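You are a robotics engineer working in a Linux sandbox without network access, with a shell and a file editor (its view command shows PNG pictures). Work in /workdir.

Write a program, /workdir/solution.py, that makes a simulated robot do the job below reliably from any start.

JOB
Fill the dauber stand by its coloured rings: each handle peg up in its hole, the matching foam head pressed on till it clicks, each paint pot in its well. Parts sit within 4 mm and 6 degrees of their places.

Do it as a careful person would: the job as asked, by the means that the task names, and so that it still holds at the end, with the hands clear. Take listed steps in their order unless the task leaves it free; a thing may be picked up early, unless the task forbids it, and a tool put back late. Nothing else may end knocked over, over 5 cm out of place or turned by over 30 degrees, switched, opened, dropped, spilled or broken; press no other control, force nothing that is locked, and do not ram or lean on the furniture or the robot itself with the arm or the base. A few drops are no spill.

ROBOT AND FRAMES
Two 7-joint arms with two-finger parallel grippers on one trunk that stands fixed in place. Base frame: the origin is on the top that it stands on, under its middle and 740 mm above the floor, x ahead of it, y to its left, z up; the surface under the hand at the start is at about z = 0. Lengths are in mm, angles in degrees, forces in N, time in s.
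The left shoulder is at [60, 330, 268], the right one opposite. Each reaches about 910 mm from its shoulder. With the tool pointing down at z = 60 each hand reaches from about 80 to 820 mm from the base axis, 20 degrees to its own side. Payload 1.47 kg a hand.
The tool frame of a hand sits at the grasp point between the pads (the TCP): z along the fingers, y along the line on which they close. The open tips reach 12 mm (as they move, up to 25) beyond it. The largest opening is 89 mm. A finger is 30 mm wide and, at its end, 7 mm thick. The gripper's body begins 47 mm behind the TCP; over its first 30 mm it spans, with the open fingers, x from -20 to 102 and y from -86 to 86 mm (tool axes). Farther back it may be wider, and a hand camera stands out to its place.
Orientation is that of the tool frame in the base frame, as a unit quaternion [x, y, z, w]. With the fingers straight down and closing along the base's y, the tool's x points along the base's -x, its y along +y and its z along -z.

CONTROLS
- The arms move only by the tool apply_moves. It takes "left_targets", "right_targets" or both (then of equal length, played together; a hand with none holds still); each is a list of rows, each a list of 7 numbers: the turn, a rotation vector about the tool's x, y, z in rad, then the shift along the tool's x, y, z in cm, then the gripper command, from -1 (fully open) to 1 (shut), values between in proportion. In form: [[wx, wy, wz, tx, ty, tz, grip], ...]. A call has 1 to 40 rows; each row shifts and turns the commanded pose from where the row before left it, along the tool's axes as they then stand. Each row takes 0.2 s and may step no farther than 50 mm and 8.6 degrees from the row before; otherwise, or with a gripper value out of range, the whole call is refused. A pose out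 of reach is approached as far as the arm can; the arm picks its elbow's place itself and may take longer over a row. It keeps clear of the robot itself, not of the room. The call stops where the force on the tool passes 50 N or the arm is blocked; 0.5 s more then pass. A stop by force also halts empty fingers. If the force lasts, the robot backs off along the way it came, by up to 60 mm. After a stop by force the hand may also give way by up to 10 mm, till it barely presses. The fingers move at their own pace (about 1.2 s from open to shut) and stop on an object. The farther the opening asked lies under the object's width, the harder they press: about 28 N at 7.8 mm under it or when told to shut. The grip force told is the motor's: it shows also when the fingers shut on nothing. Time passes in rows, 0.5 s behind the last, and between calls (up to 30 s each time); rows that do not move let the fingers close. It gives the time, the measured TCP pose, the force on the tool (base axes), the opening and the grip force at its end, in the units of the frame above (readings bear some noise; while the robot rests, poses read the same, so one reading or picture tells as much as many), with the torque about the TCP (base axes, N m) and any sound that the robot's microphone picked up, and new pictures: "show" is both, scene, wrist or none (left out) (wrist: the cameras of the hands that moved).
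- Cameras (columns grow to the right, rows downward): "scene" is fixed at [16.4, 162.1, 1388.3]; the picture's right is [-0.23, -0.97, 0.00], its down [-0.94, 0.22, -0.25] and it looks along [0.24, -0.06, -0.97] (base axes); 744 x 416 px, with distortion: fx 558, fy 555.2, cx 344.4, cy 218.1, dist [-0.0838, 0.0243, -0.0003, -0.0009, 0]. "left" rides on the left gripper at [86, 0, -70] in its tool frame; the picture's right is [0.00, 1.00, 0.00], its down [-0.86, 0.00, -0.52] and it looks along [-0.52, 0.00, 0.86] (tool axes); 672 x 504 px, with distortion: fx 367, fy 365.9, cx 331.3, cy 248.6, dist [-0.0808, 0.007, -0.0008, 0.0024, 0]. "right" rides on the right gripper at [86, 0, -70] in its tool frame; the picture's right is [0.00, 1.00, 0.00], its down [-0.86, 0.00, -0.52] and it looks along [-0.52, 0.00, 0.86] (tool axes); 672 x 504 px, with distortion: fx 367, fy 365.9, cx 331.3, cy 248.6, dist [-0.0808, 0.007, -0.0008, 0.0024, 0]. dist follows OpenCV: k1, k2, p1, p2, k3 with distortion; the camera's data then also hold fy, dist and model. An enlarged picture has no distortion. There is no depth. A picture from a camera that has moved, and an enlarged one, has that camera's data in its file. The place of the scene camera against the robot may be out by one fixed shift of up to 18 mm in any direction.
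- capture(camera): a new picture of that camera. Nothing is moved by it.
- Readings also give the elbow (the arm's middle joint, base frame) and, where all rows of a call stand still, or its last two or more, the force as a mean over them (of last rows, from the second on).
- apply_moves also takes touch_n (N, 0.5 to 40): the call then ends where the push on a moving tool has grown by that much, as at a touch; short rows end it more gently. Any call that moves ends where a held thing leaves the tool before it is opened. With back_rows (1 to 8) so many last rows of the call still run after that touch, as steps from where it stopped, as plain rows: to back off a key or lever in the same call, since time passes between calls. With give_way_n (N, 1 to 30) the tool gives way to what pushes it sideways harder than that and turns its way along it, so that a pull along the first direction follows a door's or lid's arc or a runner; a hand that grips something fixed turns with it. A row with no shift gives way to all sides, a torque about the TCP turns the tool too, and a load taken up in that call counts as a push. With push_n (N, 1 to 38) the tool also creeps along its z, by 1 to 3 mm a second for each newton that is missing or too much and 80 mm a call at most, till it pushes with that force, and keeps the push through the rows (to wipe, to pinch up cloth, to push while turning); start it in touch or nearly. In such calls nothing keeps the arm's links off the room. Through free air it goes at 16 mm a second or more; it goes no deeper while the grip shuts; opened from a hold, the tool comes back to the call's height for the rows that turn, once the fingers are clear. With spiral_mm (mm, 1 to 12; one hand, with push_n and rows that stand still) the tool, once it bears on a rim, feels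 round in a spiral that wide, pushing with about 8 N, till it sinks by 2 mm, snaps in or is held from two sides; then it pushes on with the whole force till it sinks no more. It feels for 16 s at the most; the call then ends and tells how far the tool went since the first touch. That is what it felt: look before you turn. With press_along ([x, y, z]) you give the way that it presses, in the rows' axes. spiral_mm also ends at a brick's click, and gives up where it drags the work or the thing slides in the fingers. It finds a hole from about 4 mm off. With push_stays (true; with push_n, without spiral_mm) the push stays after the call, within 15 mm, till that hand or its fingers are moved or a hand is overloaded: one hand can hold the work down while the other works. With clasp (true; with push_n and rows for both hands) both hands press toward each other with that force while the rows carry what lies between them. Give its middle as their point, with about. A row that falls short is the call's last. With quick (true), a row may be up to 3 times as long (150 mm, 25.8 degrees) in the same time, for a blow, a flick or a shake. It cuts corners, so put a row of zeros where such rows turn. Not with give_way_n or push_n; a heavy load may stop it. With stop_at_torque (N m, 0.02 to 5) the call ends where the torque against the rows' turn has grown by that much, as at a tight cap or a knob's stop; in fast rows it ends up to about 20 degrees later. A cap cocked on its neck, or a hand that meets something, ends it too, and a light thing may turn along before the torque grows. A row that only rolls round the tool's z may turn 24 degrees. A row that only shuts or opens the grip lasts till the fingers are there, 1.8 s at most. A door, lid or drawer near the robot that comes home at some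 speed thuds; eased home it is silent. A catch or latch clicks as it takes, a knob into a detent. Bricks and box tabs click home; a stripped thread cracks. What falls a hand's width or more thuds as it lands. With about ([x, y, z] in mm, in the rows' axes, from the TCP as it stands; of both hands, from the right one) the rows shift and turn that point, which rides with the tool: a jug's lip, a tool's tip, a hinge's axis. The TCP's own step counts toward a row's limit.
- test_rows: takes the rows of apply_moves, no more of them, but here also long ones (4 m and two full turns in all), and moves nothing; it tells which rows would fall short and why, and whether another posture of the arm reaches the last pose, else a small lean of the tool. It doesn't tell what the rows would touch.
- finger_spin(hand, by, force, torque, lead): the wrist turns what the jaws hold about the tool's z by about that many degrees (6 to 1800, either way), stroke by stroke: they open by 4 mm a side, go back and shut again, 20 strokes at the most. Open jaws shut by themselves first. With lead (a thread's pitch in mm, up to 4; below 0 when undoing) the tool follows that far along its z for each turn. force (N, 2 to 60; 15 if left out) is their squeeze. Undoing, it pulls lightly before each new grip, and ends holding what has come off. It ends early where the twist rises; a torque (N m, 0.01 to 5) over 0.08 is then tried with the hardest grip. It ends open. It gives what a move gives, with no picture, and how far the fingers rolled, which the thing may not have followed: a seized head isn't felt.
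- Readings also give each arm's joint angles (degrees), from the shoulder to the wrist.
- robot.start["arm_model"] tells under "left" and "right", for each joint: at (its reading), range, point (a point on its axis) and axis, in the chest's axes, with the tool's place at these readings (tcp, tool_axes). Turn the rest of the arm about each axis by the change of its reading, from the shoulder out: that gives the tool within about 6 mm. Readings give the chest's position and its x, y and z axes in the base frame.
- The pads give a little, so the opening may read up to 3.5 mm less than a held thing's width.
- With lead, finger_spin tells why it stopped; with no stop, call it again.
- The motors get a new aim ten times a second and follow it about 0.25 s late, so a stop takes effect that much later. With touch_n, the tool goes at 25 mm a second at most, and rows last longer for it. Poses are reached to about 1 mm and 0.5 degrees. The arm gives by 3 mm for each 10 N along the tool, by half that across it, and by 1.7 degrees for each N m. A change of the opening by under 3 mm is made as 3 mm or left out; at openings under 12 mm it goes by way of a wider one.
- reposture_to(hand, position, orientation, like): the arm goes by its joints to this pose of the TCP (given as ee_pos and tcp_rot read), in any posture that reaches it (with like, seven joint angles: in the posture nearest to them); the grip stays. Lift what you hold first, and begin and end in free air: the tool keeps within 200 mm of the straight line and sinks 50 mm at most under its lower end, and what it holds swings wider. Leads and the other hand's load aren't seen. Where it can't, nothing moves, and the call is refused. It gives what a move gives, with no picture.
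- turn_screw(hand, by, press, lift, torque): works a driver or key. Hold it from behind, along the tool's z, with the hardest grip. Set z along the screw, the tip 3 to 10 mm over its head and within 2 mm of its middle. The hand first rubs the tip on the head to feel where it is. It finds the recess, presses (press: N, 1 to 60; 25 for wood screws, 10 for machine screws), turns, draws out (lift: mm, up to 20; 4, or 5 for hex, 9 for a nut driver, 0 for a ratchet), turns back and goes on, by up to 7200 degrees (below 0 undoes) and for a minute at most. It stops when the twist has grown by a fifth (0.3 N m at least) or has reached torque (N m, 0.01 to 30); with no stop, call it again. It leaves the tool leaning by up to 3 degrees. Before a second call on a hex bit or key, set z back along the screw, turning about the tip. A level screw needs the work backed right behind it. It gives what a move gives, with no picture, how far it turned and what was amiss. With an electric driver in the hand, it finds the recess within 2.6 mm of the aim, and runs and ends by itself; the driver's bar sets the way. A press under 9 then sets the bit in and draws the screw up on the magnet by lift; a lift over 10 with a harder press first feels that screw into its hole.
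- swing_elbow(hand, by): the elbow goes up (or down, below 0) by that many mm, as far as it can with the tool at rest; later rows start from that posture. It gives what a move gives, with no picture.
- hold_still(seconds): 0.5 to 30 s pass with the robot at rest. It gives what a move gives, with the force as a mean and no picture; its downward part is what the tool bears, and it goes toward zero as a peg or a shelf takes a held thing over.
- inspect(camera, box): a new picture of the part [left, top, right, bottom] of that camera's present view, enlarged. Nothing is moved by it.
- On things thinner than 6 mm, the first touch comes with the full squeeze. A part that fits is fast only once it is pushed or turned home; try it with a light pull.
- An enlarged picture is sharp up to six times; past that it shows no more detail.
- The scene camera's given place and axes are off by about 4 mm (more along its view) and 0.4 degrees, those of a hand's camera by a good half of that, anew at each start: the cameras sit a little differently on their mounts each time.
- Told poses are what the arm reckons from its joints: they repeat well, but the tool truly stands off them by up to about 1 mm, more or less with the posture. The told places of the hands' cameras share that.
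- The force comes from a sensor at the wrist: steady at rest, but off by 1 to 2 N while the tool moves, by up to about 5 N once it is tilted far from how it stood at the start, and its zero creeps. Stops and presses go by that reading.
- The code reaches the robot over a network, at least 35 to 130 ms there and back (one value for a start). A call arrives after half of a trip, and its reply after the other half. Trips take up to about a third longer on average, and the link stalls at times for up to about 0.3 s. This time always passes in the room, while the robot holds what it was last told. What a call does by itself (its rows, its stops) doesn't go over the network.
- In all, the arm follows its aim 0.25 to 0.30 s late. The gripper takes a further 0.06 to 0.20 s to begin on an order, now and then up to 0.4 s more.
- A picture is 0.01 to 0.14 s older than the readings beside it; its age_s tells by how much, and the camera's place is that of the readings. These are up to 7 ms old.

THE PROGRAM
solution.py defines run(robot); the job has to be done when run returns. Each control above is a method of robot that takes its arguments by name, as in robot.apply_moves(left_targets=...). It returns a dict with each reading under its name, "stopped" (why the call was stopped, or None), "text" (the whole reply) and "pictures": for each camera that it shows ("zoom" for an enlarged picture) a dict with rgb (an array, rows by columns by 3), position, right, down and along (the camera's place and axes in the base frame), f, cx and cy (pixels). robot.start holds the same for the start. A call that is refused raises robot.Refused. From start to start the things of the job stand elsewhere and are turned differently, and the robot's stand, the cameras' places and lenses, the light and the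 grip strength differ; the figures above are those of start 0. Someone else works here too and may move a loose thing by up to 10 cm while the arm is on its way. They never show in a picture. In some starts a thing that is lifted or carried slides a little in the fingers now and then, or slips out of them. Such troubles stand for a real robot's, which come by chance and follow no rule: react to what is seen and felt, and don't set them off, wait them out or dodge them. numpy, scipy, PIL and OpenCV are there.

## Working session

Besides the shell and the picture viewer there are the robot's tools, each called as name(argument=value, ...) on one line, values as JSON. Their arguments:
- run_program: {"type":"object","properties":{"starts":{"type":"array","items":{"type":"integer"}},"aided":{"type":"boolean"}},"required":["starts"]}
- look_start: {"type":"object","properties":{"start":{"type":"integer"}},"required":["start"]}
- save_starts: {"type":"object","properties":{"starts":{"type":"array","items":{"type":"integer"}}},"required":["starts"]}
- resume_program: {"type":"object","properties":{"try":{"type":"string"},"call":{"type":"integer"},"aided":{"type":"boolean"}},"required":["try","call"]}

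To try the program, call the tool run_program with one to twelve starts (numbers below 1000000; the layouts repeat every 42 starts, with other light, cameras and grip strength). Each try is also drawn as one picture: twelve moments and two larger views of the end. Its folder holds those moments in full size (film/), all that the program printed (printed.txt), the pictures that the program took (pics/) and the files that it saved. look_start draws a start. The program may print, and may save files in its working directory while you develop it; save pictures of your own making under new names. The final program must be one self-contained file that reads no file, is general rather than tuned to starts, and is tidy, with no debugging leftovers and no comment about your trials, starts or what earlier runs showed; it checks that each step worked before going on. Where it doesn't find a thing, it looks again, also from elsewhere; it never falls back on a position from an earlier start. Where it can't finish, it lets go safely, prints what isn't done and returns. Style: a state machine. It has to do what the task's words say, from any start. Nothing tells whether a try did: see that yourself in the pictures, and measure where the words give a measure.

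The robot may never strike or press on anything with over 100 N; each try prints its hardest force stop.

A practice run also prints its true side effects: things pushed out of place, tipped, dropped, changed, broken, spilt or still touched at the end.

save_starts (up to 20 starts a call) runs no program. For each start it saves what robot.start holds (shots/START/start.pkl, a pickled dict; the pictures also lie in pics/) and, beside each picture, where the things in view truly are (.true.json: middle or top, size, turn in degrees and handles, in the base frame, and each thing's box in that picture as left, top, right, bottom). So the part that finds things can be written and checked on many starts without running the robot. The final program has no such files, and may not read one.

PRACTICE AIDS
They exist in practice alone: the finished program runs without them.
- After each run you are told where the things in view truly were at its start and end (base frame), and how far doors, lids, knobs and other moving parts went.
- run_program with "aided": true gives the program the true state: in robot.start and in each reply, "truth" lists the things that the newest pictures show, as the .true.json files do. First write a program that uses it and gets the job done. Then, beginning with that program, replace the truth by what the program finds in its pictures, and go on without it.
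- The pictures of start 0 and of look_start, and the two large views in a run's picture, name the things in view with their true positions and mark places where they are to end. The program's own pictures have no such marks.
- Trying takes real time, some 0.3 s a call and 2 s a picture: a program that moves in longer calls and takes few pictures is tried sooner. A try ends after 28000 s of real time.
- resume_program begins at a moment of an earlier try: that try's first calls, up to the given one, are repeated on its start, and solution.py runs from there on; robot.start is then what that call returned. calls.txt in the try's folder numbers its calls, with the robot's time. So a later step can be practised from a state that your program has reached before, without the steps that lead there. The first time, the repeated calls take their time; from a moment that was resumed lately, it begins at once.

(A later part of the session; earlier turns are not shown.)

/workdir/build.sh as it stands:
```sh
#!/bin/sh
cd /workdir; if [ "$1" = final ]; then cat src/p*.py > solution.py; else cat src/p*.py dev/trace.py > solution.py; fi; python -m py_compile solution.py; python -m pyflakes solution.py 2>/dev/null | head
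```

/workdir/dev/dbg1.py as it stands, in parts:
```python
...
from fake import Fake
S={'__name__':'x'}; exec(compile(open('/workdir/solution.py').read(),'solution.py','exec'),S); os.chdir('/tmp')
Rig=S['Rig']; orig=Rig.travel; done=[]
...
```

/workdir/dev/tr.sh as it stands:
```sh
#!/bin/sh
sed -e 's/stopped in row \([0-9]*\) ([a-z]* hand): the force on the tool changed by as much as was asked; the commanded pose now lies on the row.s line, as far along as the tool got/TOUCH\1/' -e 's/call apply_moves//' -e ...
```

run_program(starts=[2027,2048,2041,2045,2026,2038])

```text
start 2027: the program ran to its end; ended at 590 s after 484 calls; force stops 0; side effects: none; picture: runs/032_start2027/film.png
truly, at the start (base frame, mm): white dauber handle middle [287.0, 148.0, 57.0], turned -90.0 degrees; white paint pot middle [287.0, -440.0, 32.0], turned -90.0 degrees; pink dauber handle middle [205.0, 148.0, 57.0], turned -90.0 degrees; pink paint pot middle [387.0, 105.0, 32.0], turned -94.0 degrees; purple dauber handle middle [287.0, 224.0, 57.0], turned -90.0 degrees; purple paint pot middle [405.0, -174.0, 32.0], turned -41.0 degrees; red dauber handle middle [205.0, 300.0, 57.0], turned -90.0 degrees; red paint pot middle [287.0, 300.0, 32.0], turned -90.0 degrees; green dauber handle middle [205.0, 224.0, 57.0], turned -90.0 degrees; green paint pot middle [356.0, -344.0, 32.0], turned 127.0 degrees; white foam head middle [205.0, -440.0, 30.0], turned -90.0 degrees; pink foam head middle [287.0, -364.0, 30.0], turned -90.0 degrees; purple foam head middle [193.0, -318.0, 30.0], turned 88.0 degrees; red foam head middle [119.0, -246.0, 21.0], turned -150.0 degrees; green foam head middle [287.0, -288.0, 30.0], turned -90.0 degrees; dauber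 stand middle [268.0, -70.0, 29.0], turned -90.0 degrees
truly, at the end (base frame, mm): white dauber handle middle [297.0, 58.0, 65.0], turned -105.0 degrees; white paint pot middle [242.0, 58.0, 38.0], turned 29.0 degrees; pink dauber handle middle [297.0, -6.0, 65.0], turned -75.0 degrees; pink paint pot middle [243.0, -6.0, 38.0], turned 162.0 degrees; purple dauber handle middle [297.0, -70.0, 65.0], turned -105.0 degrees; purple paint pot middle [242.0, -69.0, 38.0], turned 79.0 degrees; red dauber handle middle [297.0, -134.0, 65.0], turned 120.0 degrees; red paint pot middle [242.0, -134.0, 38.0], turned 165.0 degrees; green dauber handle middle [297.0, -198.0, 65.0], turned 120.0 degrees; green paint pot middle [242.0, -198.0, 38.0], turned -128.0 degrees; white foam head middle [297.0, 58.0, 124.0], turned 26.0 degrees; pink foam head middle [297.0, -6.0, 124.0], turned -33.0 degrees; purple foam head middle [297.0, -70.0, 124.0], turned 75.0 degrees; red foam head middle [297.0, -134.0, 124.0], turned -135.0 degrees; green foam head middle [297.0, -198.0, 124.0], turned -88.0 degrees; lilac t-shirt middle [115.0, -786.0, 32.0], its own corners (two of the hem, then the upper outer ends) [[69.0, -783.0, 2.0], [115.0, -800.0, 1.0], [164.0, -864.0, 1.0], [105.0, -679.0, 4.0]], the middle of its top edge [166.0, -760.0, 2.0], 21% lying open
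grasp: the right arm was stopped on its way: stopped in row 4 (right hand): the held thing left the tool; the commanded pose is now the measured one
The stand is filled.

start 2048: the program ran to its end; ended at 530 s after 467 calls; force stops 0; side effects: none; picture: runs/032_start2048/film.png
truly, at the start (base frame, mm): white dauber handle middle [337.0, 198.0, 57.0], turned -90.0 degrees; white paint pot middle [337.0, -390.0, 32.0], turned -90.0 degrees; pink dauber handle middle [255.0, 198.0, 57.0], turned -90.0 degrees; pink paint pot middle [458.0, 152.0, 32.0], turned -79.0 degrees; purple dauber handle middle [337.0, 274.0, 57.0], turned -90.0 degrees; purple paint pot middle [430.0, -121.0, 32.0], turned -109.0 degrees; red dauber handle middle [255.0, 350.0, 57.0], turned -90.0 degrees; red paint pot middle [399.0, 299.0, 32.0], turned -153.0 degrees; green dauber handle middle [255.0, 274.0, 57.0], turned -90.0 degrees; green paint pot middle [439.0, -261.0, 32.0], turned 37.0 degrees; white foam head middle [96.0, -238.0, 21.0], turned -29.0 degrees; pink foam head middle [337.0, -314.0, 30.0], turned -90.0 degrees; purple foam head middle [273.0, -341.0, 30.0], turned -143.0 degrees; red foam head middle [232.0, -234.0, 30.0], turned 67.0 degrees; green foam head middle [337.0, -238.0, 30.0], turned -90.0 degrees; dauber stand middle [318.0, -20.0, 29.0], turned -90.0 degrees
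truly, at the end (base frame, mm): white paint pot middle [292.0, 109.0, 38.0], turned 0.0 degrees; pink dauber handle middle [347.0, 44.0, 65.0], turned -59.0 degrees; pink paint pot middle [292.0, 44.0, 38.0], turned 10.0 degrees; purple dauber handle middle [347.0, -20.0, 65.0], turned -90.0 degrees; purple paint pot middle [292.0, -20.0, 38.0], turned 11.0 degrees; red dauber handle middle [347.0, -84.0, 65.0], turned -75.0 degrees; red paint pot middle [293.0, -84.0, 38.0], turned 162.0 degrees; green paint pot middle [292.0, -148.0, 38.0], turned 97.0 degrees; white foam head middle [347.0, 108.0, 124.0], turned -164.0 degrees; pink foam head middle [347.0, 44.0, 125.0], turned -30.0 degrees; purple foam head middle [347.0, -20.0, 124.0], turned -84.0 degrees; red foam head middle [347.0, -84.0, 124.0], turned 98.0 degrees; green foam head middle [347.0, -148.0, 125.0], turned -75.0 degrees; lilac t-shirt middle [165.0, -736.0, 32.0], its own corners (two of the hem, then the upper outer ends) [[119.0, -733.0, 2.0], [165.0, -750.0, 1.0], [214.0, -814.0, 1.0], [155.0, -629.0, 4.0]], the middle of its top edge [216.0, -710.0, 2.0], 21% lying open
The stand is filled.

start 2041: the program ran to its end; ended at 578 s after 459 calls; force stops 0; side effects: none; picture: runs/032_start2041/film.png
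truly, at the start (base frame, mm): white dauber handle middle [287.0, 148.0, 57.0], turned -90.0 degrees; white paint pot middle [302.0, -452.0, 32.0], turned -81.0 degrees; pink dauber handle middle [205.0, 148.0, 57.0], turned -90.0 degrees; pink paint pot middle [436.0, 53.0, 32.0], turned -165.0 degrees; purple dauber handle middle [287.0, 224.0, 57.0], turned -90.0 degrees; purple paint pot middle [369.0, -288.0, 32.0], turned -90.0 degrees; red dauber handle middle [205.0, 300.0, 57.0], turned -90.0 degrees; red paint pot middle [351.0, 263.0, 32.0], turned 36.0 degrees; green dauber handle middle [205.0, 224.0, 57.0], turned -90.0 degrees; green paint pot middle [369.0, -364.0, 32.0], turned -90.0 degrees; pink foam head middle [308.0, -358.0, 30.0], turned -25.0 degrees; purple foam head middle [236.0, -375.0, 30.0], turned 5.0 degrees; red foam head middle [159.0, -243.0, 30.0], turned -154.0 degrees; green foam head middle [287.0, -288.0, 30.0], turned -90.0 degrees; dauber stand middle [268.0, -70.0, 29.0], turned -90.0 degrees; dauber parts board middle [330.0, -70.0, 17.0], turned -90.0 degrees
truly, at the end (base frame, mm): white dauber handle middle [297.0, 58.0, 65.0], turned -90.0 degrees; white paint pot middle [242.0, 59.0, 38.0], turned 114.0 degrees; pink dauber handle middle [297.0, -6.0, 65.0], turned -75.0 degrees; pink paint pot middle [242.0, -5.0, 38.0], turned 105.0 degrees; purple dauber handle middle [297.0, -70.0, 65.0], turned -134.0 degrees; purple paint pot middle [242.0, -69.0, 38.0], turned 0.0 degrees; red dauber handle middle [297.0, -134.0, 65.0], turned -58.0 degrees; red paint pot middle [243.0, -134.0, 38.0], turned -69.0 degrees; green dauber handle middle [297.0, -198.0, 65.0], turned 135.0 degrees; green paint pot middle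 [242.0, -198.0, 38.0], turned 15.0 degrees; white foam head middle [297.0, 58.0, 124.0], turned -54.0 degrees; pink foam head middle [297.0, -6.0, 124.0], turned 35.0 degrees; purple foam head middle [297.0, -70.0, 124.0], turned 81.0 degrees; red foam head middle [297.0, -134.0, 124.0], turned -139.0 degrees; green foam head middle [297.0, -198.0, 124.0], turned -75.0 degrees; lilac t-shirt middle [115.0, -786.0, 32.0], its own corners (two of the hem, then the upper outer ends) [[69.0, -783.0, 2.0], [115.0, -800.0, 1.0], [164.0, -864.0, 1.0], [105.0, -679.0, 4.0]], the middle of its top edge [166.0, -760.0, 2.0], 21% lying open
The stand is filled.

start 2045: the program ran to its end; ended at 604 s after 457 calls; force stops 0; side effects: none; picture: runs/032_start2045/film.png
truly, at the start (base frame, mm): white dauber handle middle [287.0, 198.0, 57.0], turned -90.0 degrees; white paint pot middle [303.0, -407.0, 32.0], turned -134.0 degrees; pink dauber handle middle [205.0, 198.0, 57.0], turned -90.0 degrees; pink paint pot middle [437.0, 108.0, 32.0], turned -119.0 degrees; purple dauber handle middle [287.0, 274.0, 57.0], turned -90.0 degrees; purple paint pot middle [408.0, -200.0, 32.0], turned 32.0 degrees; red dauber handle middle [205.0, 350.0, 57.0], turned -90.0 degrees; red paint pot middle [350.0, 343.0, 32.0], turned 48.0 degrees; green dauber handle middle [205.0, 274.0, 57.0], turned -90.0 degrees; green paint pot middle [393.0, -342.0, 32.0], turned -169.0 degrees; white foam head middle [176.0, -427.0, 30.0], turned 85.0 degrees; pink foam head middle [298.0, -328.0, 30.0], turned -43.0 degrees; purple foam head middle [223.0, -345.0, 30.0], turned 125.0 degrees; red foam head middle [104.0, -154.0, 21.0], turned 171.0 degrees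; green foam head middle [287.0, -238.0, 30.0], turned -90.0 degrees; dauber stand middle [268.0, -20.0, 29.0], turned -90.0 degrees
truly, at the end (base frame, mm): white paint pot middle [242.0, 108.0, 38.0], turned -28.0 degrees; pink dauber handle middle [297.0, 44.0, 65.0], turned -60.0 degrees; pink paint pot middle [242.0, 44.0, 38.0], turned 1.0 degrees; purple dauber handle middle [297.0, -20.0, 65.0], turned -90.0 degrees; purple paint pot middle [242.0, -20.0, 38.0], turned -73.0 degrees; red dauber handle middle [297.0, -84.0, 65.0], turned -73.0 degrees; red paint pot middle [242.0, -84.0, 38.0], turned -27.0 degrees; green paint pot middle [242.0, -148.0, 38.0], turned -95.0 degrees; white foam head middle [297.0, 108.0, 124.0], turned 55.0 degrees; pink foam head middle [297.0, 44.0, 124.0], turned -27.0 degrees; purple foam head middle [297.0, -20.0, 124.0], turned -160.0 degrees; red foam head middle [297.0, -83.0, 125.0], turned 158.0 degrees; green foam head middle [297.0, -148.0, 124.0], turned -90.0 degrees; lilac t-shirt middle [115.0, -736.0, 32.0], its own corners (two of the hem, then the upper outer ends) [[69.0, -733.0, 2.0], [115.0, -750.0, 1.0], [164.0, -814.0, 1.0], [105.0, -629.0, 4.0]], the middle of its top edge [166.0, -710.0, 2.0], 21% lying open
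The stand is filled.

start 2026: the program ran to its end; ended at 595 s after 496 calls; force stops 0; side effects: none; picture: runs/032_start2026/film.png
truly, at the start (base frame, mm): white dauber handle middle [337.0, 198.0, 57.0], turned -90.0 degrees; white paint pot middle [337.0, -390.0, 32.0], turned -90.0 degrees; pink dauber handle middle [255.0, 198.0, 57.0], turned -90.0 degrees; pink paint pot middle [441.0, 180.0, 32.0], turned 116.0 degrees; purple dauber handle middle [337.0, 274.0, 57.0], turned -90.0 degrees; purple paint pot middle [471.0, -145.0, 32.0], turned 96.0 degrees; red dauber handle middle [255.0, 350.0, 57.0], turned -90.0 degrees; red paint pot middle [374.0, 366.0, 32.0], turned 48.0 degrees; green dauber handle middle [255.0, 274.0, 57.0], turned -90.0 degrees; green paint pot middle [489.0, -244.0, 32.0], turned -95.0 degrees; white foam head middle [233.0, -386.0, 30.0], turned -137.0 degrees; pink foam head middle [393.0, -307.0, 30.0], turned -26.0 degrees; purple foam head middle [274.0, -300.0, 30.0], turned -120.0 degrees; red foam head middle [131.0, -213.0, 21.0], turned 126.0 degrees; green foam head middle [395.0, -228.0, 30.0], turned -61.0 degrees; dauber stand middle [318.0, -20.0, 29.0], turned -90.0 degrees
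truly, at the end (base frame, mm): white paint pot middle [292.0, 108.0, 38.0], turned 90.0 degrees; pink dauber handle middle [347.0, 44.0, 65.0], turned -60.0 degrees; pink paint pot middle [292.0, 44.0, 38.0], turned -136.0 degrees; purple dauber handle middle [347.0, -20.0, 65.0], turned -149.0 degrees; purple paint pot middle [292.0, -20.0, 38.0], turned 37.0 degrees; red dauber handle middle [347.0, -84.0, 65.0], turned -85.0 degrees; red paint pot middle [292.0, -84.0, 38.0], turned -27.0 degrees; green dauber handle middle [347.0, -148.0, 65.0], turned -45.0 degrees; green paint pot middle [292.0, -148.0, 38.0], turned -20.0 degrees; white foam head middle [347.0, 108.0, 124.0], turned -152.0 degrees; pink foam head middle [347.0, 44.0, 125.0], turned 20.0 degrees; purple foam head middle [347.0, -20.0, 124.0], turned -180.0 degrees; red foam head middle [347.0, -84.0, 124.0], turned 165.0 degrees; green foam head middle [347.0, -148.0, 125.0], turned -46.0 degrees; lilac t-shirt middle [165.0, -736.0, 32.0], its own corners (two of the hem, then the upper outer ends) [[119.0, -733.0, 2.0], [165.0, -750.0, 1.0], [214.0, -814.0, 1.0], [155.0, -629.0, 4.0]], the middle of its top edge [216.0, -710.0, 2.0], 21% lying open
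The stand is filled.

start 2038: the program ran to its end; ended at 633 s after 524 calls; force stops 0; side effects: none; picture: runs/032_start2038/film.png
truly, at the start (base frame, mm): white dauber handle middle [337.0, 198.0, 57.0], turned -90.0 degrees; white paint pot middle [357.0, -472.0, 17.0], turned 2.0 degrees; pink dauber handle middle [255.0, 198.0, 57.0], turned -90.0 degrees; pink paint pot middle [468.0, 130.0, 32.0], turned -12.0 degrees; purple dauber handle middle [337.0, 274.0, 57.0], turned -90.0 degrees; purple paint pot middle [449.0, -199.0, 32.0], turned -162.0 degrees; red dauber handle middle [255.0, 350.0, 57.0], turned -90.0 degrees; red paint pot middle [366.0, 337.0, 32.0], turned -110.0 degrees; green dauber handle middle [255.0, 274.0, 57.0], turned -90.0 degrees; green paint pot middle [482.0, -287.0, 32.0], turned 31.0 degrees; white foam head middle [267.0, -351.0, 30.0], turned -10.0 degrees; pink foam head middle [337.0, -314.0, 30.0], turned -90.0 degrees; purple foam head middle [207.0, -333.0, 30.0], turned -7.0 degrees; red foam head middle [125.0, -191.0, 21.0], turned -159.0 degrees; green foam head middle [359.0, -239.0, 30.0], turned -46.0 degrees; dauber stand middle [318.0, -20.0, 29.0], turned -90.0 degrees
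truly, at the end (base frame, mm): white paint pot middle [292.0, 108.0, 38.0], turned 167.0 degrees; pink dauber handle middle [347.0, 44.0, 65.0], turned -60.0 degrees; pink paint pot middle [292.0, 44.0, 38.0], turned 80.0 degrees; purple dauber handle middle [347.0, -20.0, 65.0], turned -150.0 degrees; purple paint pot middle [292.0, -20.0, 38.0], turned -43.0 degrees; red dauber handle middle [347.0, -84.0, 65.0], turned -75.0 degrees; red paint pot middle [292.0, -84.0, 38.0], turned 175.0 degrees; green paint pot middle [293.0, -148.0, 38.0], turned 106.0 degrees; white foam head middle [347.0, 108.0, 124.0], turned 111.0 degrees; pink foam head middle [347.0, 44.0, 124.0], turned -120.0 degrees; purple foam head middle [347.0, -20.0, 124.0], turned 53.0 degrees; red foam head middle [347.0, -84.0, 124.0], turned 70.0 degrees; green foam head middle [347.0, -148.0, 124.0], turned -31.0 degrees; lilac t-shirt middle [165.0, -736.0, 32.0], its own corners (two of the hem, then the upper outer ends) [[119.0, -733.0, 2.0], [165.0, -750.0, 1.0], [214.0, -814.0, 1.0], [155.0, -629.0, 4.0]], the middle of its top edge [216.0, -710.0, 2.0], 21% lying open
the white pot is not where it was seen
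The stand is filled.
```

```bash
cd /workdir; python dev/sm.py 032; grep -c test_rows runs/032*/trace.txt; grep -h -B6 -A12 "not where" runs/032_start2038/trace.txt | dev/tr.sh | cut -c1-190
```

```text
032_start2026 seen 15 END 594.9 cpu 62.911775565 | release purple handle 0.38/0.66; green pot 5 tries
032_start2027 seen 15 END 590.4 cpu 90.242270742 | in_hand pink handle 0.40; in_hand white head 0.44; pink pot 2 tries; search white pot
032_start2038 seen 15 END 633.1 cpu 75.740649369 | in_hand pink handle 0.41; in_hand purple handle 0.33; examine white pot 0.00
032_start2041 seen 15 END 578.1 cpu 95.506465457 | sweep white head 0.65 v1; in_hand purple handle 0.43; release purple handle 0.43/0.67
032_start2045 seen 15 END 604.1 cpu 115.604297189 | sweep white head 0.51 v1; in_hand pink handle 0.42; in_hand purple handle 0.43
032_start2048 seen 15 END 530.3 cpu 49.973671561 | in_hand pink handle 0.43; examine white head 0.54; green pot 5 tries
runs/032_start2026/trace.txt:0
runs/032_start2027/trace.txt:0
runs/032_start2038/trace.txt:0
runs/032_start2041/trace.txt:0
runs/032_start2045/trace.txt:0
runs/032_start2048/trace.txt:0
 at_home green pot 0.85 share 0.84 [ 293. -147.8 37.7] tilt 0.1
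APPROACH white pot t 485.4
 plan right pitch -62.0 STANDING at 35.0
 pic 57 right [358.8, -522.9, 91.7] w 49.6 yaw 93 lean 29 track 0.6 0.19
 examine False 0.00 pot v0 [ 357. -472.9 16.5] tilt 91.3
 >> the white pot is not where it was seen
APPROACH white pot t 498.4
 plan right pitch -62.0 STANDING at 35.0
 pic 58 right [478.8, -495.5, 94.7] w 49.6 yaw -147 lean 25 track 0.5 0.22
 examine True 0.77 pot v1 [ 441.3 -520.2 16.9] tilt 90.2
 pic 59 right [481.4, -164.4, 79.6] w 34.0 yaw -105 lean -62 track 0.7 0.18
 in_hand 0.84 foot [-26.1 0.1 31. ] was [-26.7 0. 30.9] axis [50.1 0.4] was [50.6 0. ] [ 485.6 -150.3 64.4] tilt 0.8
SET_DOWN white pot t 519.4
 {'touch_n': 4.0} t 522.9 stopped: TOUCH14 [] z [ 481.8 -163.5 46.9] w 34.0 F [-0.4, 0.5, 1.9]
```

View /workdir/runs/032_start2038/film.png

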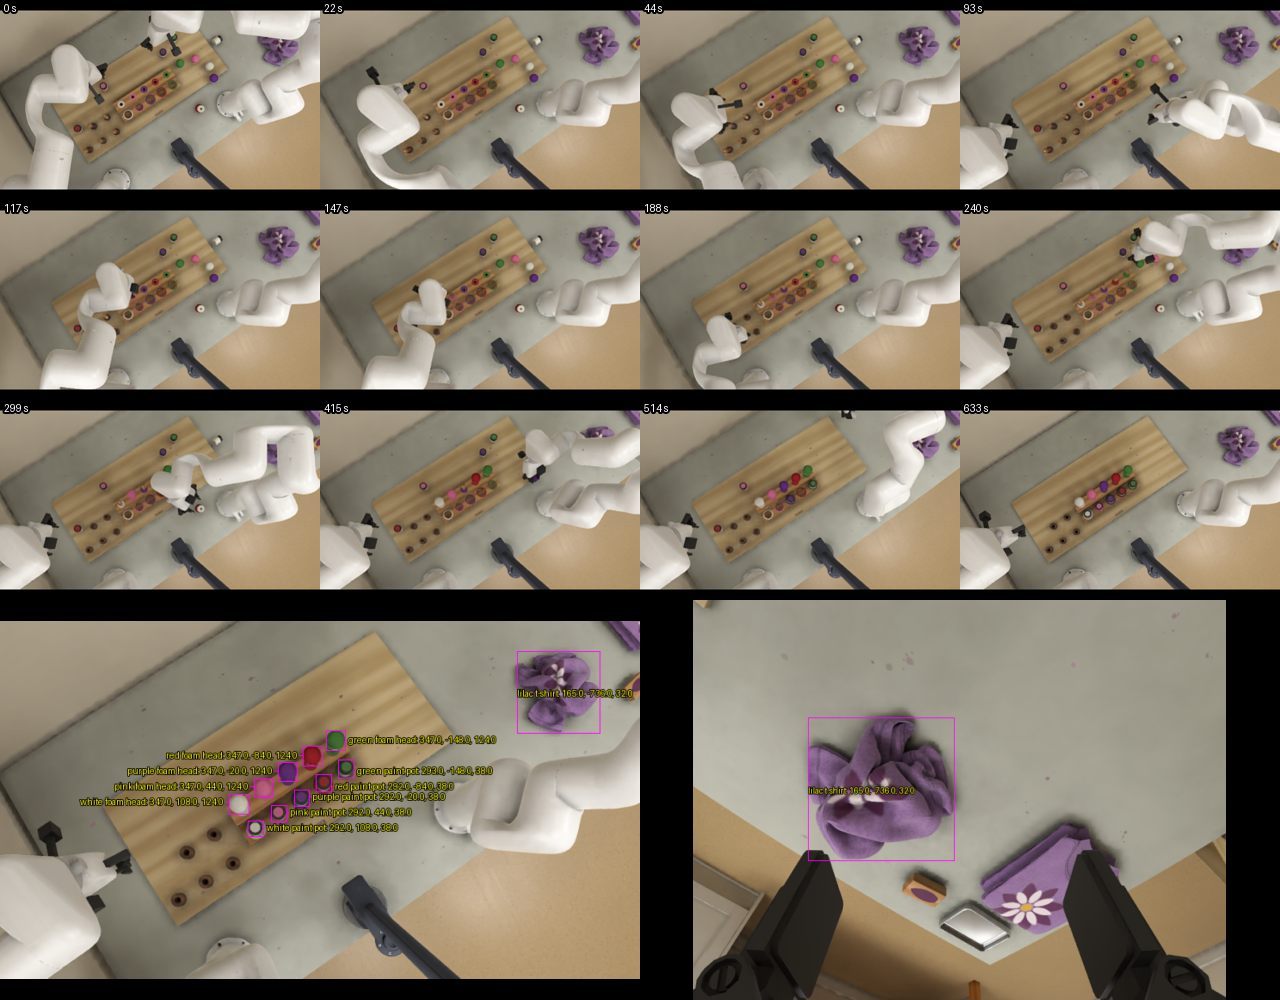

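```bash
cd /workdir/dev; cat stress.py; awk 'length>120 {print FILENAME": "FNR": "length}' ../src/*.py; python -m pyflakes --version; python -m vulture --version; python -m pycodestyle --version
```

```text
"""one odd part at a random place: stress.py kind rest n [zone]"""
from sim import *
np.set_printoptions(precision=0,suppress=True,linewidth=200)
def setup(kind,tilt,k,zone):
    rng=np.random.default_rng(k*7+tilt); n=int(rng.integers(42)); f,job=make(n,seed=k%10); room=job.room; eyes=job.eyes; M.print=lambda *a:None
    s=State.SURVEY
    while s is not State.CHOOSE: s=job.step(s)
    c=int(rng.integers(5)); part=room.parts[kind,c]; order=list(rng.permutation(5)); 
    for (k2,c2),p in room.parts.items():
        if p is part: continue
        if KINDS.index(k2)<KINDS.index(kind) or (k2==kind and order.index(c2)<order.index(c)):
            if k2=='handle': room.sockets.append(p.pose.p[:2])
            p.profile=k2; p.put(eyes.home_of(p)); p.placed=True
    if kind=='handle': room.sockets.append(part.pose.p[:2])
    old=part.middle; part.pillars=[]; sol=part.solid
    while True:
        (x0,x1),(y0,y1)=room.work_area()
        if zone=='board': xy=room.board.xy+rng.uniform(-1,1,2)*BOARD_HALF
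        elif zone=='near': xy=np.array([rng.uniform(20,200),rng.uniform(-260,260)])
        elif zone=='path': xy=old[:2]+rng.uniform()*(eyes.home_of(part).p[:2]-old[:2])+rng.normal(0,35,2)
        else: xy=np.array([rng.uniform(x0,x1),rng.uniform(y0,y1)])
        a=rng.uniform(0,2*np.pi); tl=np.radians(tilt); ax=np.array([np.cos(a)*np.sin(tl),np.sin(a)*np.sin(tl),np.cos(tl)]); R=frame_around(ax)
        fl=room.floor_at(np.append(xy,0))
        if fl>BOARD_TOP: continue
        mid=np.append(xy,fl+sol.rest_height(ax)); pose=Pose(mid-R@sol.middle,R); pts=placed(pose,np.vstack([sol.rim_points]+[circle(12)*np.interp(h,sol.heights,sol.radii)+h*UP for h in np.arange(3,sol.length-2,4)]))
        if room.gap_to_things(pts).min()>-0.5 and room.gap_to_robot(pts).min()>3 and room.gap_to_walls(pts).min()>3: break
    part.adopt(Find(.9,pose,kind),[]); job.is_due=lambda p,d=job.is_due: p is part and d(p)
    job.inspect=lambda:State.DONE
    job.search=lambda:(setattr(part,'score',.9),State.CHOOSE)[1]
    return f,job,part,n
def case(a):
    kind,tilt,k,zone=a
    f,job,part,n=setup(*a); room=job.room; out=[]; plans=[]; M.print=lambda *a:out.append(' '.join(a)); p0=job.planner.plan
    def plan(*a):
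        r=p0(*a); plans.append(f"{r.hand[0]}{r.pitch:.0f}{'' if r.grip is GRIPS[kind][0] else '@%d'%r.grip.height}{'' if r.errand is Errand.HOME else r.errand.name[0]}"); return r
    job.planner.plan=plan; job.SETBACKS=4
    d=f"k{k} L{n} {part.middle} ax {part.axis*100} stand {room.stand.to_local(part.middle)[:2]} gap {room.gap_to_things(placed(part.pose,GRIPS[kind][0].height*UP)[None]+[0,0,12],[part])[0]:.0f}"; t=f.t
    s=State.CHOOSE
    while s is not State.DONE: s=job.step(s)
    return part.placed,f"{d} t {f.t-t:.0f} {' '.join(plans)} {dict(Counter(o.split(':')[0]+':'+o.split(':')[1][:8] for o in out))}",len(out)
if __name__=='__main__':
    from multiprocessing import Pool
    kind,tilt,N=sys.argv[1],int(sys.argv[2]),int(sys.argv[3]); zone=sys.argv[4] if len(sys.argv)>4 else 'board'; ok=0; P0=Counter()
    with Pool(2) as P:
        for good,s,nb in P.imap(case,[(kind,tilt,k,zone) for k in range(N)]):
            ok+=good; P0[s.split(' t ')[1].split('{')[0].split(' ',1)[1].replace('l','').replace('r','')]+=1
            if not good or nb: print('OK ' if good else 'BAD',s,flush=True)
    print(kind,tilt,zone,ok,'of',N,P0.most_common(8))
../src/p1_sight.py: 13: 121
../src/p1_sight.py: 133: 121
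../src/p2_room.py: 246: 121
../src/p3_eyes.py: 14: 123
../src/p3_eyes.py: 326: 121
../src/p3_eyes.py: 442: 121
../src/p4_rig.py: 134: 123
../src/p4_rig.py: 281: 123
../src/p4_rig.py: 288: 122
../src/p5_plan.py: 77: 123
../src/p5_plan.py: 120: 125
../src/p6_job.py: 401: 122
python3.13: No module named pyflakes
python3.13: No module named vulture
python3.13: No module named pycodestyle
```

```bash
cd /workdir/dev; export OMP_NUM_THREADS=1; timeout 280 python stress.py head 0 40 near | cut -c1-220; timeout 280 python stress.py head 88 30 near | cut -c1-220
```

```text
BAD k28 L10 [  86. -209.   21.] ax [  0.   0. 100.] stand [-232. -189.] gap 22 t 0  {'approach: no hand': 4}
head 0 near 39 of 40 [('24 ', 16), ('0 ', 8), ('18 ', 6), ('12 ', 5), ('35 ', 4), (' ', 1)]
BAD k1 L18 [ 94. -12.  20.] ax [53. 85.  3.] stand [-224.  -92.] gap 32 t 0  {'approach: no hand': 4}
BAD k4 L9 [74. 24. 20.] ax [-39.  92.   3.] stand [-244.  -56.] gap 32 t 0  {'approach: no hand': 4}
BAD k8 L13 [ 33. 230.  20.] ax [ 45. -89.   3.] stand [-285.  300.] gap 32 t 0  {'approach: no hand': 4}
BAD k11 L24 [143.  22.  20.] ax [ 30. -95.   3.] stand [-175. -158.] gap 32 t 0  {'approach: no hand': 4}
BAD k12 L14 [ 75. -13.  20.] ax [-68.  73.   3.] stand [-243. -193.] gap 30 t 0  {'approach: no hand': 4}
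BAD k15 L26 [107.  45.  20.] ax [ 16. -99.   3.] stand [-211.   65.] gap 32 t 0  {'approach: no hand': 4}
BAD k19 L15 [38. 78. 20.] ax [-31.  95.   3.] stand [-280. -102.] gap 32 t 0  {'approach: no hand': 4}
OK  k23 L29 [ 27. 189.  20.] ax [ 84. -54.   3.] stand [-241.  209.] gap 32 t 51 l35S l45S r35S r0 {'approach: no way ': 2}
BAD k24 L18 [ 104. -183.   20.] ax [-58.  82.   3.] stand [-214. -263.] gap 27 t 0  {'approach: no hand': 4}
BAD k26 L24 [  45. -169.   20.] ax [  -1. -100.    3.] stand [-273. -349.] gap 20 t 0  {'approach: no hand': 4}
head 88 near 21 of 30 [(' ', 9), ('-55S 0 ', 4), ('-62S 0 ', 3), ('35S 0 ', 1), ('124L 35S 0 ', 1), ('-62S 12 ', 1), ('101L -62S 12 ', 1), ('113L -62S 0 ', 1)]
```

```bash
cd /workdir; ./build.sh final; python - <<'EOF'
import ast,re,collections
s=open('/workdir/solution.py').read(); t=ast.parse(s)
names=collections.Counter(re.findall(r'[A-Za-z_]\w*',re.sub(r'""".*?"""|#[^\n]*','',s,flags=re.S)))
defs=set()
for n in ast.walk(t):
    if isinstance(n,(ast.FunctionDef,ast.ClassDef)): defs.add(n.name)
    if isinstance(n,ast.Name) and isinstance(n.ctx,ast.Store): defs.add(n.id)
    if isinstance(n,ast.Attribute) and isinstance(n.ctx,ast.Store): defs.add(n.attr)
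    if isinstance(n,ast.alias): defs.add(n.asname or n.name)
print('once:',[d for d in defs if names[d]==1])
for f in ast.walk(t):
    if isinstance(f,ast.FunctionDef):
        st={n.id for n in ast.walk(f) if isinstance(n,ast.Name) and isinstance(n.ctx,ast.Store)}|{a.arg for a in f.args.args}
        ld={n.id for n in ast.walk(f) if isinstance(n,ast.Name) and isinstance(n.ctx,ast.Load)}
        u=st-ld-{'_','self'}
        if u: print(f.name,u)
loads={n.attr for n in ast.walk(t) if isinstance(n,ast.Attribute) and isinstance(n.ctx,ast.Load)}
print('attr never read:',{n.attr for n in ast.walk(t) if isinstance(n,ast.Attribute) and isinstance(n.ctx,ast.Store)}-loads)
for i,l in enumerate(s.splitlines(),1):
    if len(l)>120: print(i,l)
EOF
```

```text
once: ['release', 'set_down', 'inspect', 'align', 'choose', 'finish', 'recover', 'sweep', 'carry', 'give_up', 'grasp', 'survey']
outline {'margin', 'eye'}
along {'sight'}
attr never read: set()
156              (21, 20.3, OWN), (30.1, 20.3, OWN), (34.4, 18.2, OWN), (39.1, 14.5, OWN), (41.9, 9.3, OWN), (42.5, 0, OWN)],
276     """Log colour ratios, split into the share that light from the wood leaves as it is and the share that it adds to."""
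749         return (self.gap_to_things(rays, skip).min(axis=1) < -0.5) | (self.gap_to_robot(rays[:, 7::3]).min(axis=1) < 0.0)
795 # A telltale patch on a part: its material, its height on the axis, its least and most area, and its radius if it is round.
1107             for pixel in islice((pixel for pixel in pixels if self.is_vacant(picture, pixel)), 10 if by_outline else 40):
1223         """Measure a held part in the tool's frame, starting from where it was gripped; foam is squashed to the width."""
1372         gaps = np.min([room.gap_to_things(centres) - 10.0, room.gap_to_trunk(centres), room.gap_to_walls(centres)], axis=0)
1519         """Lift the hand slowly, its fingers as they are, from where no route can be foreseen; False if that isn't safe."""
1526                  and self.arm_clearance(hand, postures)[0] > 0.0 and self.in_reach(hand, path) and self.drive(hand, path))
1623         penalties = 0.25 * np.maximum(0.0, 110.0 - gaps) + 0.02 * detours + (0.03 if part.tilt > 5.0 else 0.2) * off_centre
1666         """The cheapest plan for the most direct errand; each failure of an errand, or a hand and pitch, adds to its cost."""
2085         pictures = [self.view(middle, yaw, 300.0, (35.0, 22.0)) for yaw in (0.0, 120.0 if self.hand == "left" else 240.0)]
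```

```bash
cd /workdir && wc -l src/*.py && awk 'length>120 {print FILENAME": "FNR": "length}' src/*.py && cat build.sh
```

```text
   143 src/p0_head.py
   360 src/p1_sight.py
   278 src/p2_room.py
   457 src/p3_eyes.py
   308 src/p4_rig.py
   138 src/p5_plan.py
   420 src/p6_job.py
  2104 total
src/p1_sight.py: 13: 121
src/p1_sight.py: 133: 121
src/p2_room.py: 246: 121
src/p3_eyes.py: 14: 123
src/p3_eyes.py: 326: 121
src/p3_eyes.py: 442: 121
src/p4_rig.py: 134: 123
src/p4_rig.py: 281: 123
src/p4_rig.py: 288: 122
src/p5_plan.py: 77: 123
src/p5_plan.py: 120: 125
src/p6_job.py: 401: 122
#!/bin/sh
cd /workdir; if [ "$1" = final ]; then cat src/p*.py > solution.py; else cat src/p*.py dev/trace.py > solution.py; fi; python -m py_compile solution.py; python -m pyflakes solution.py 2>/dev/null | head
```

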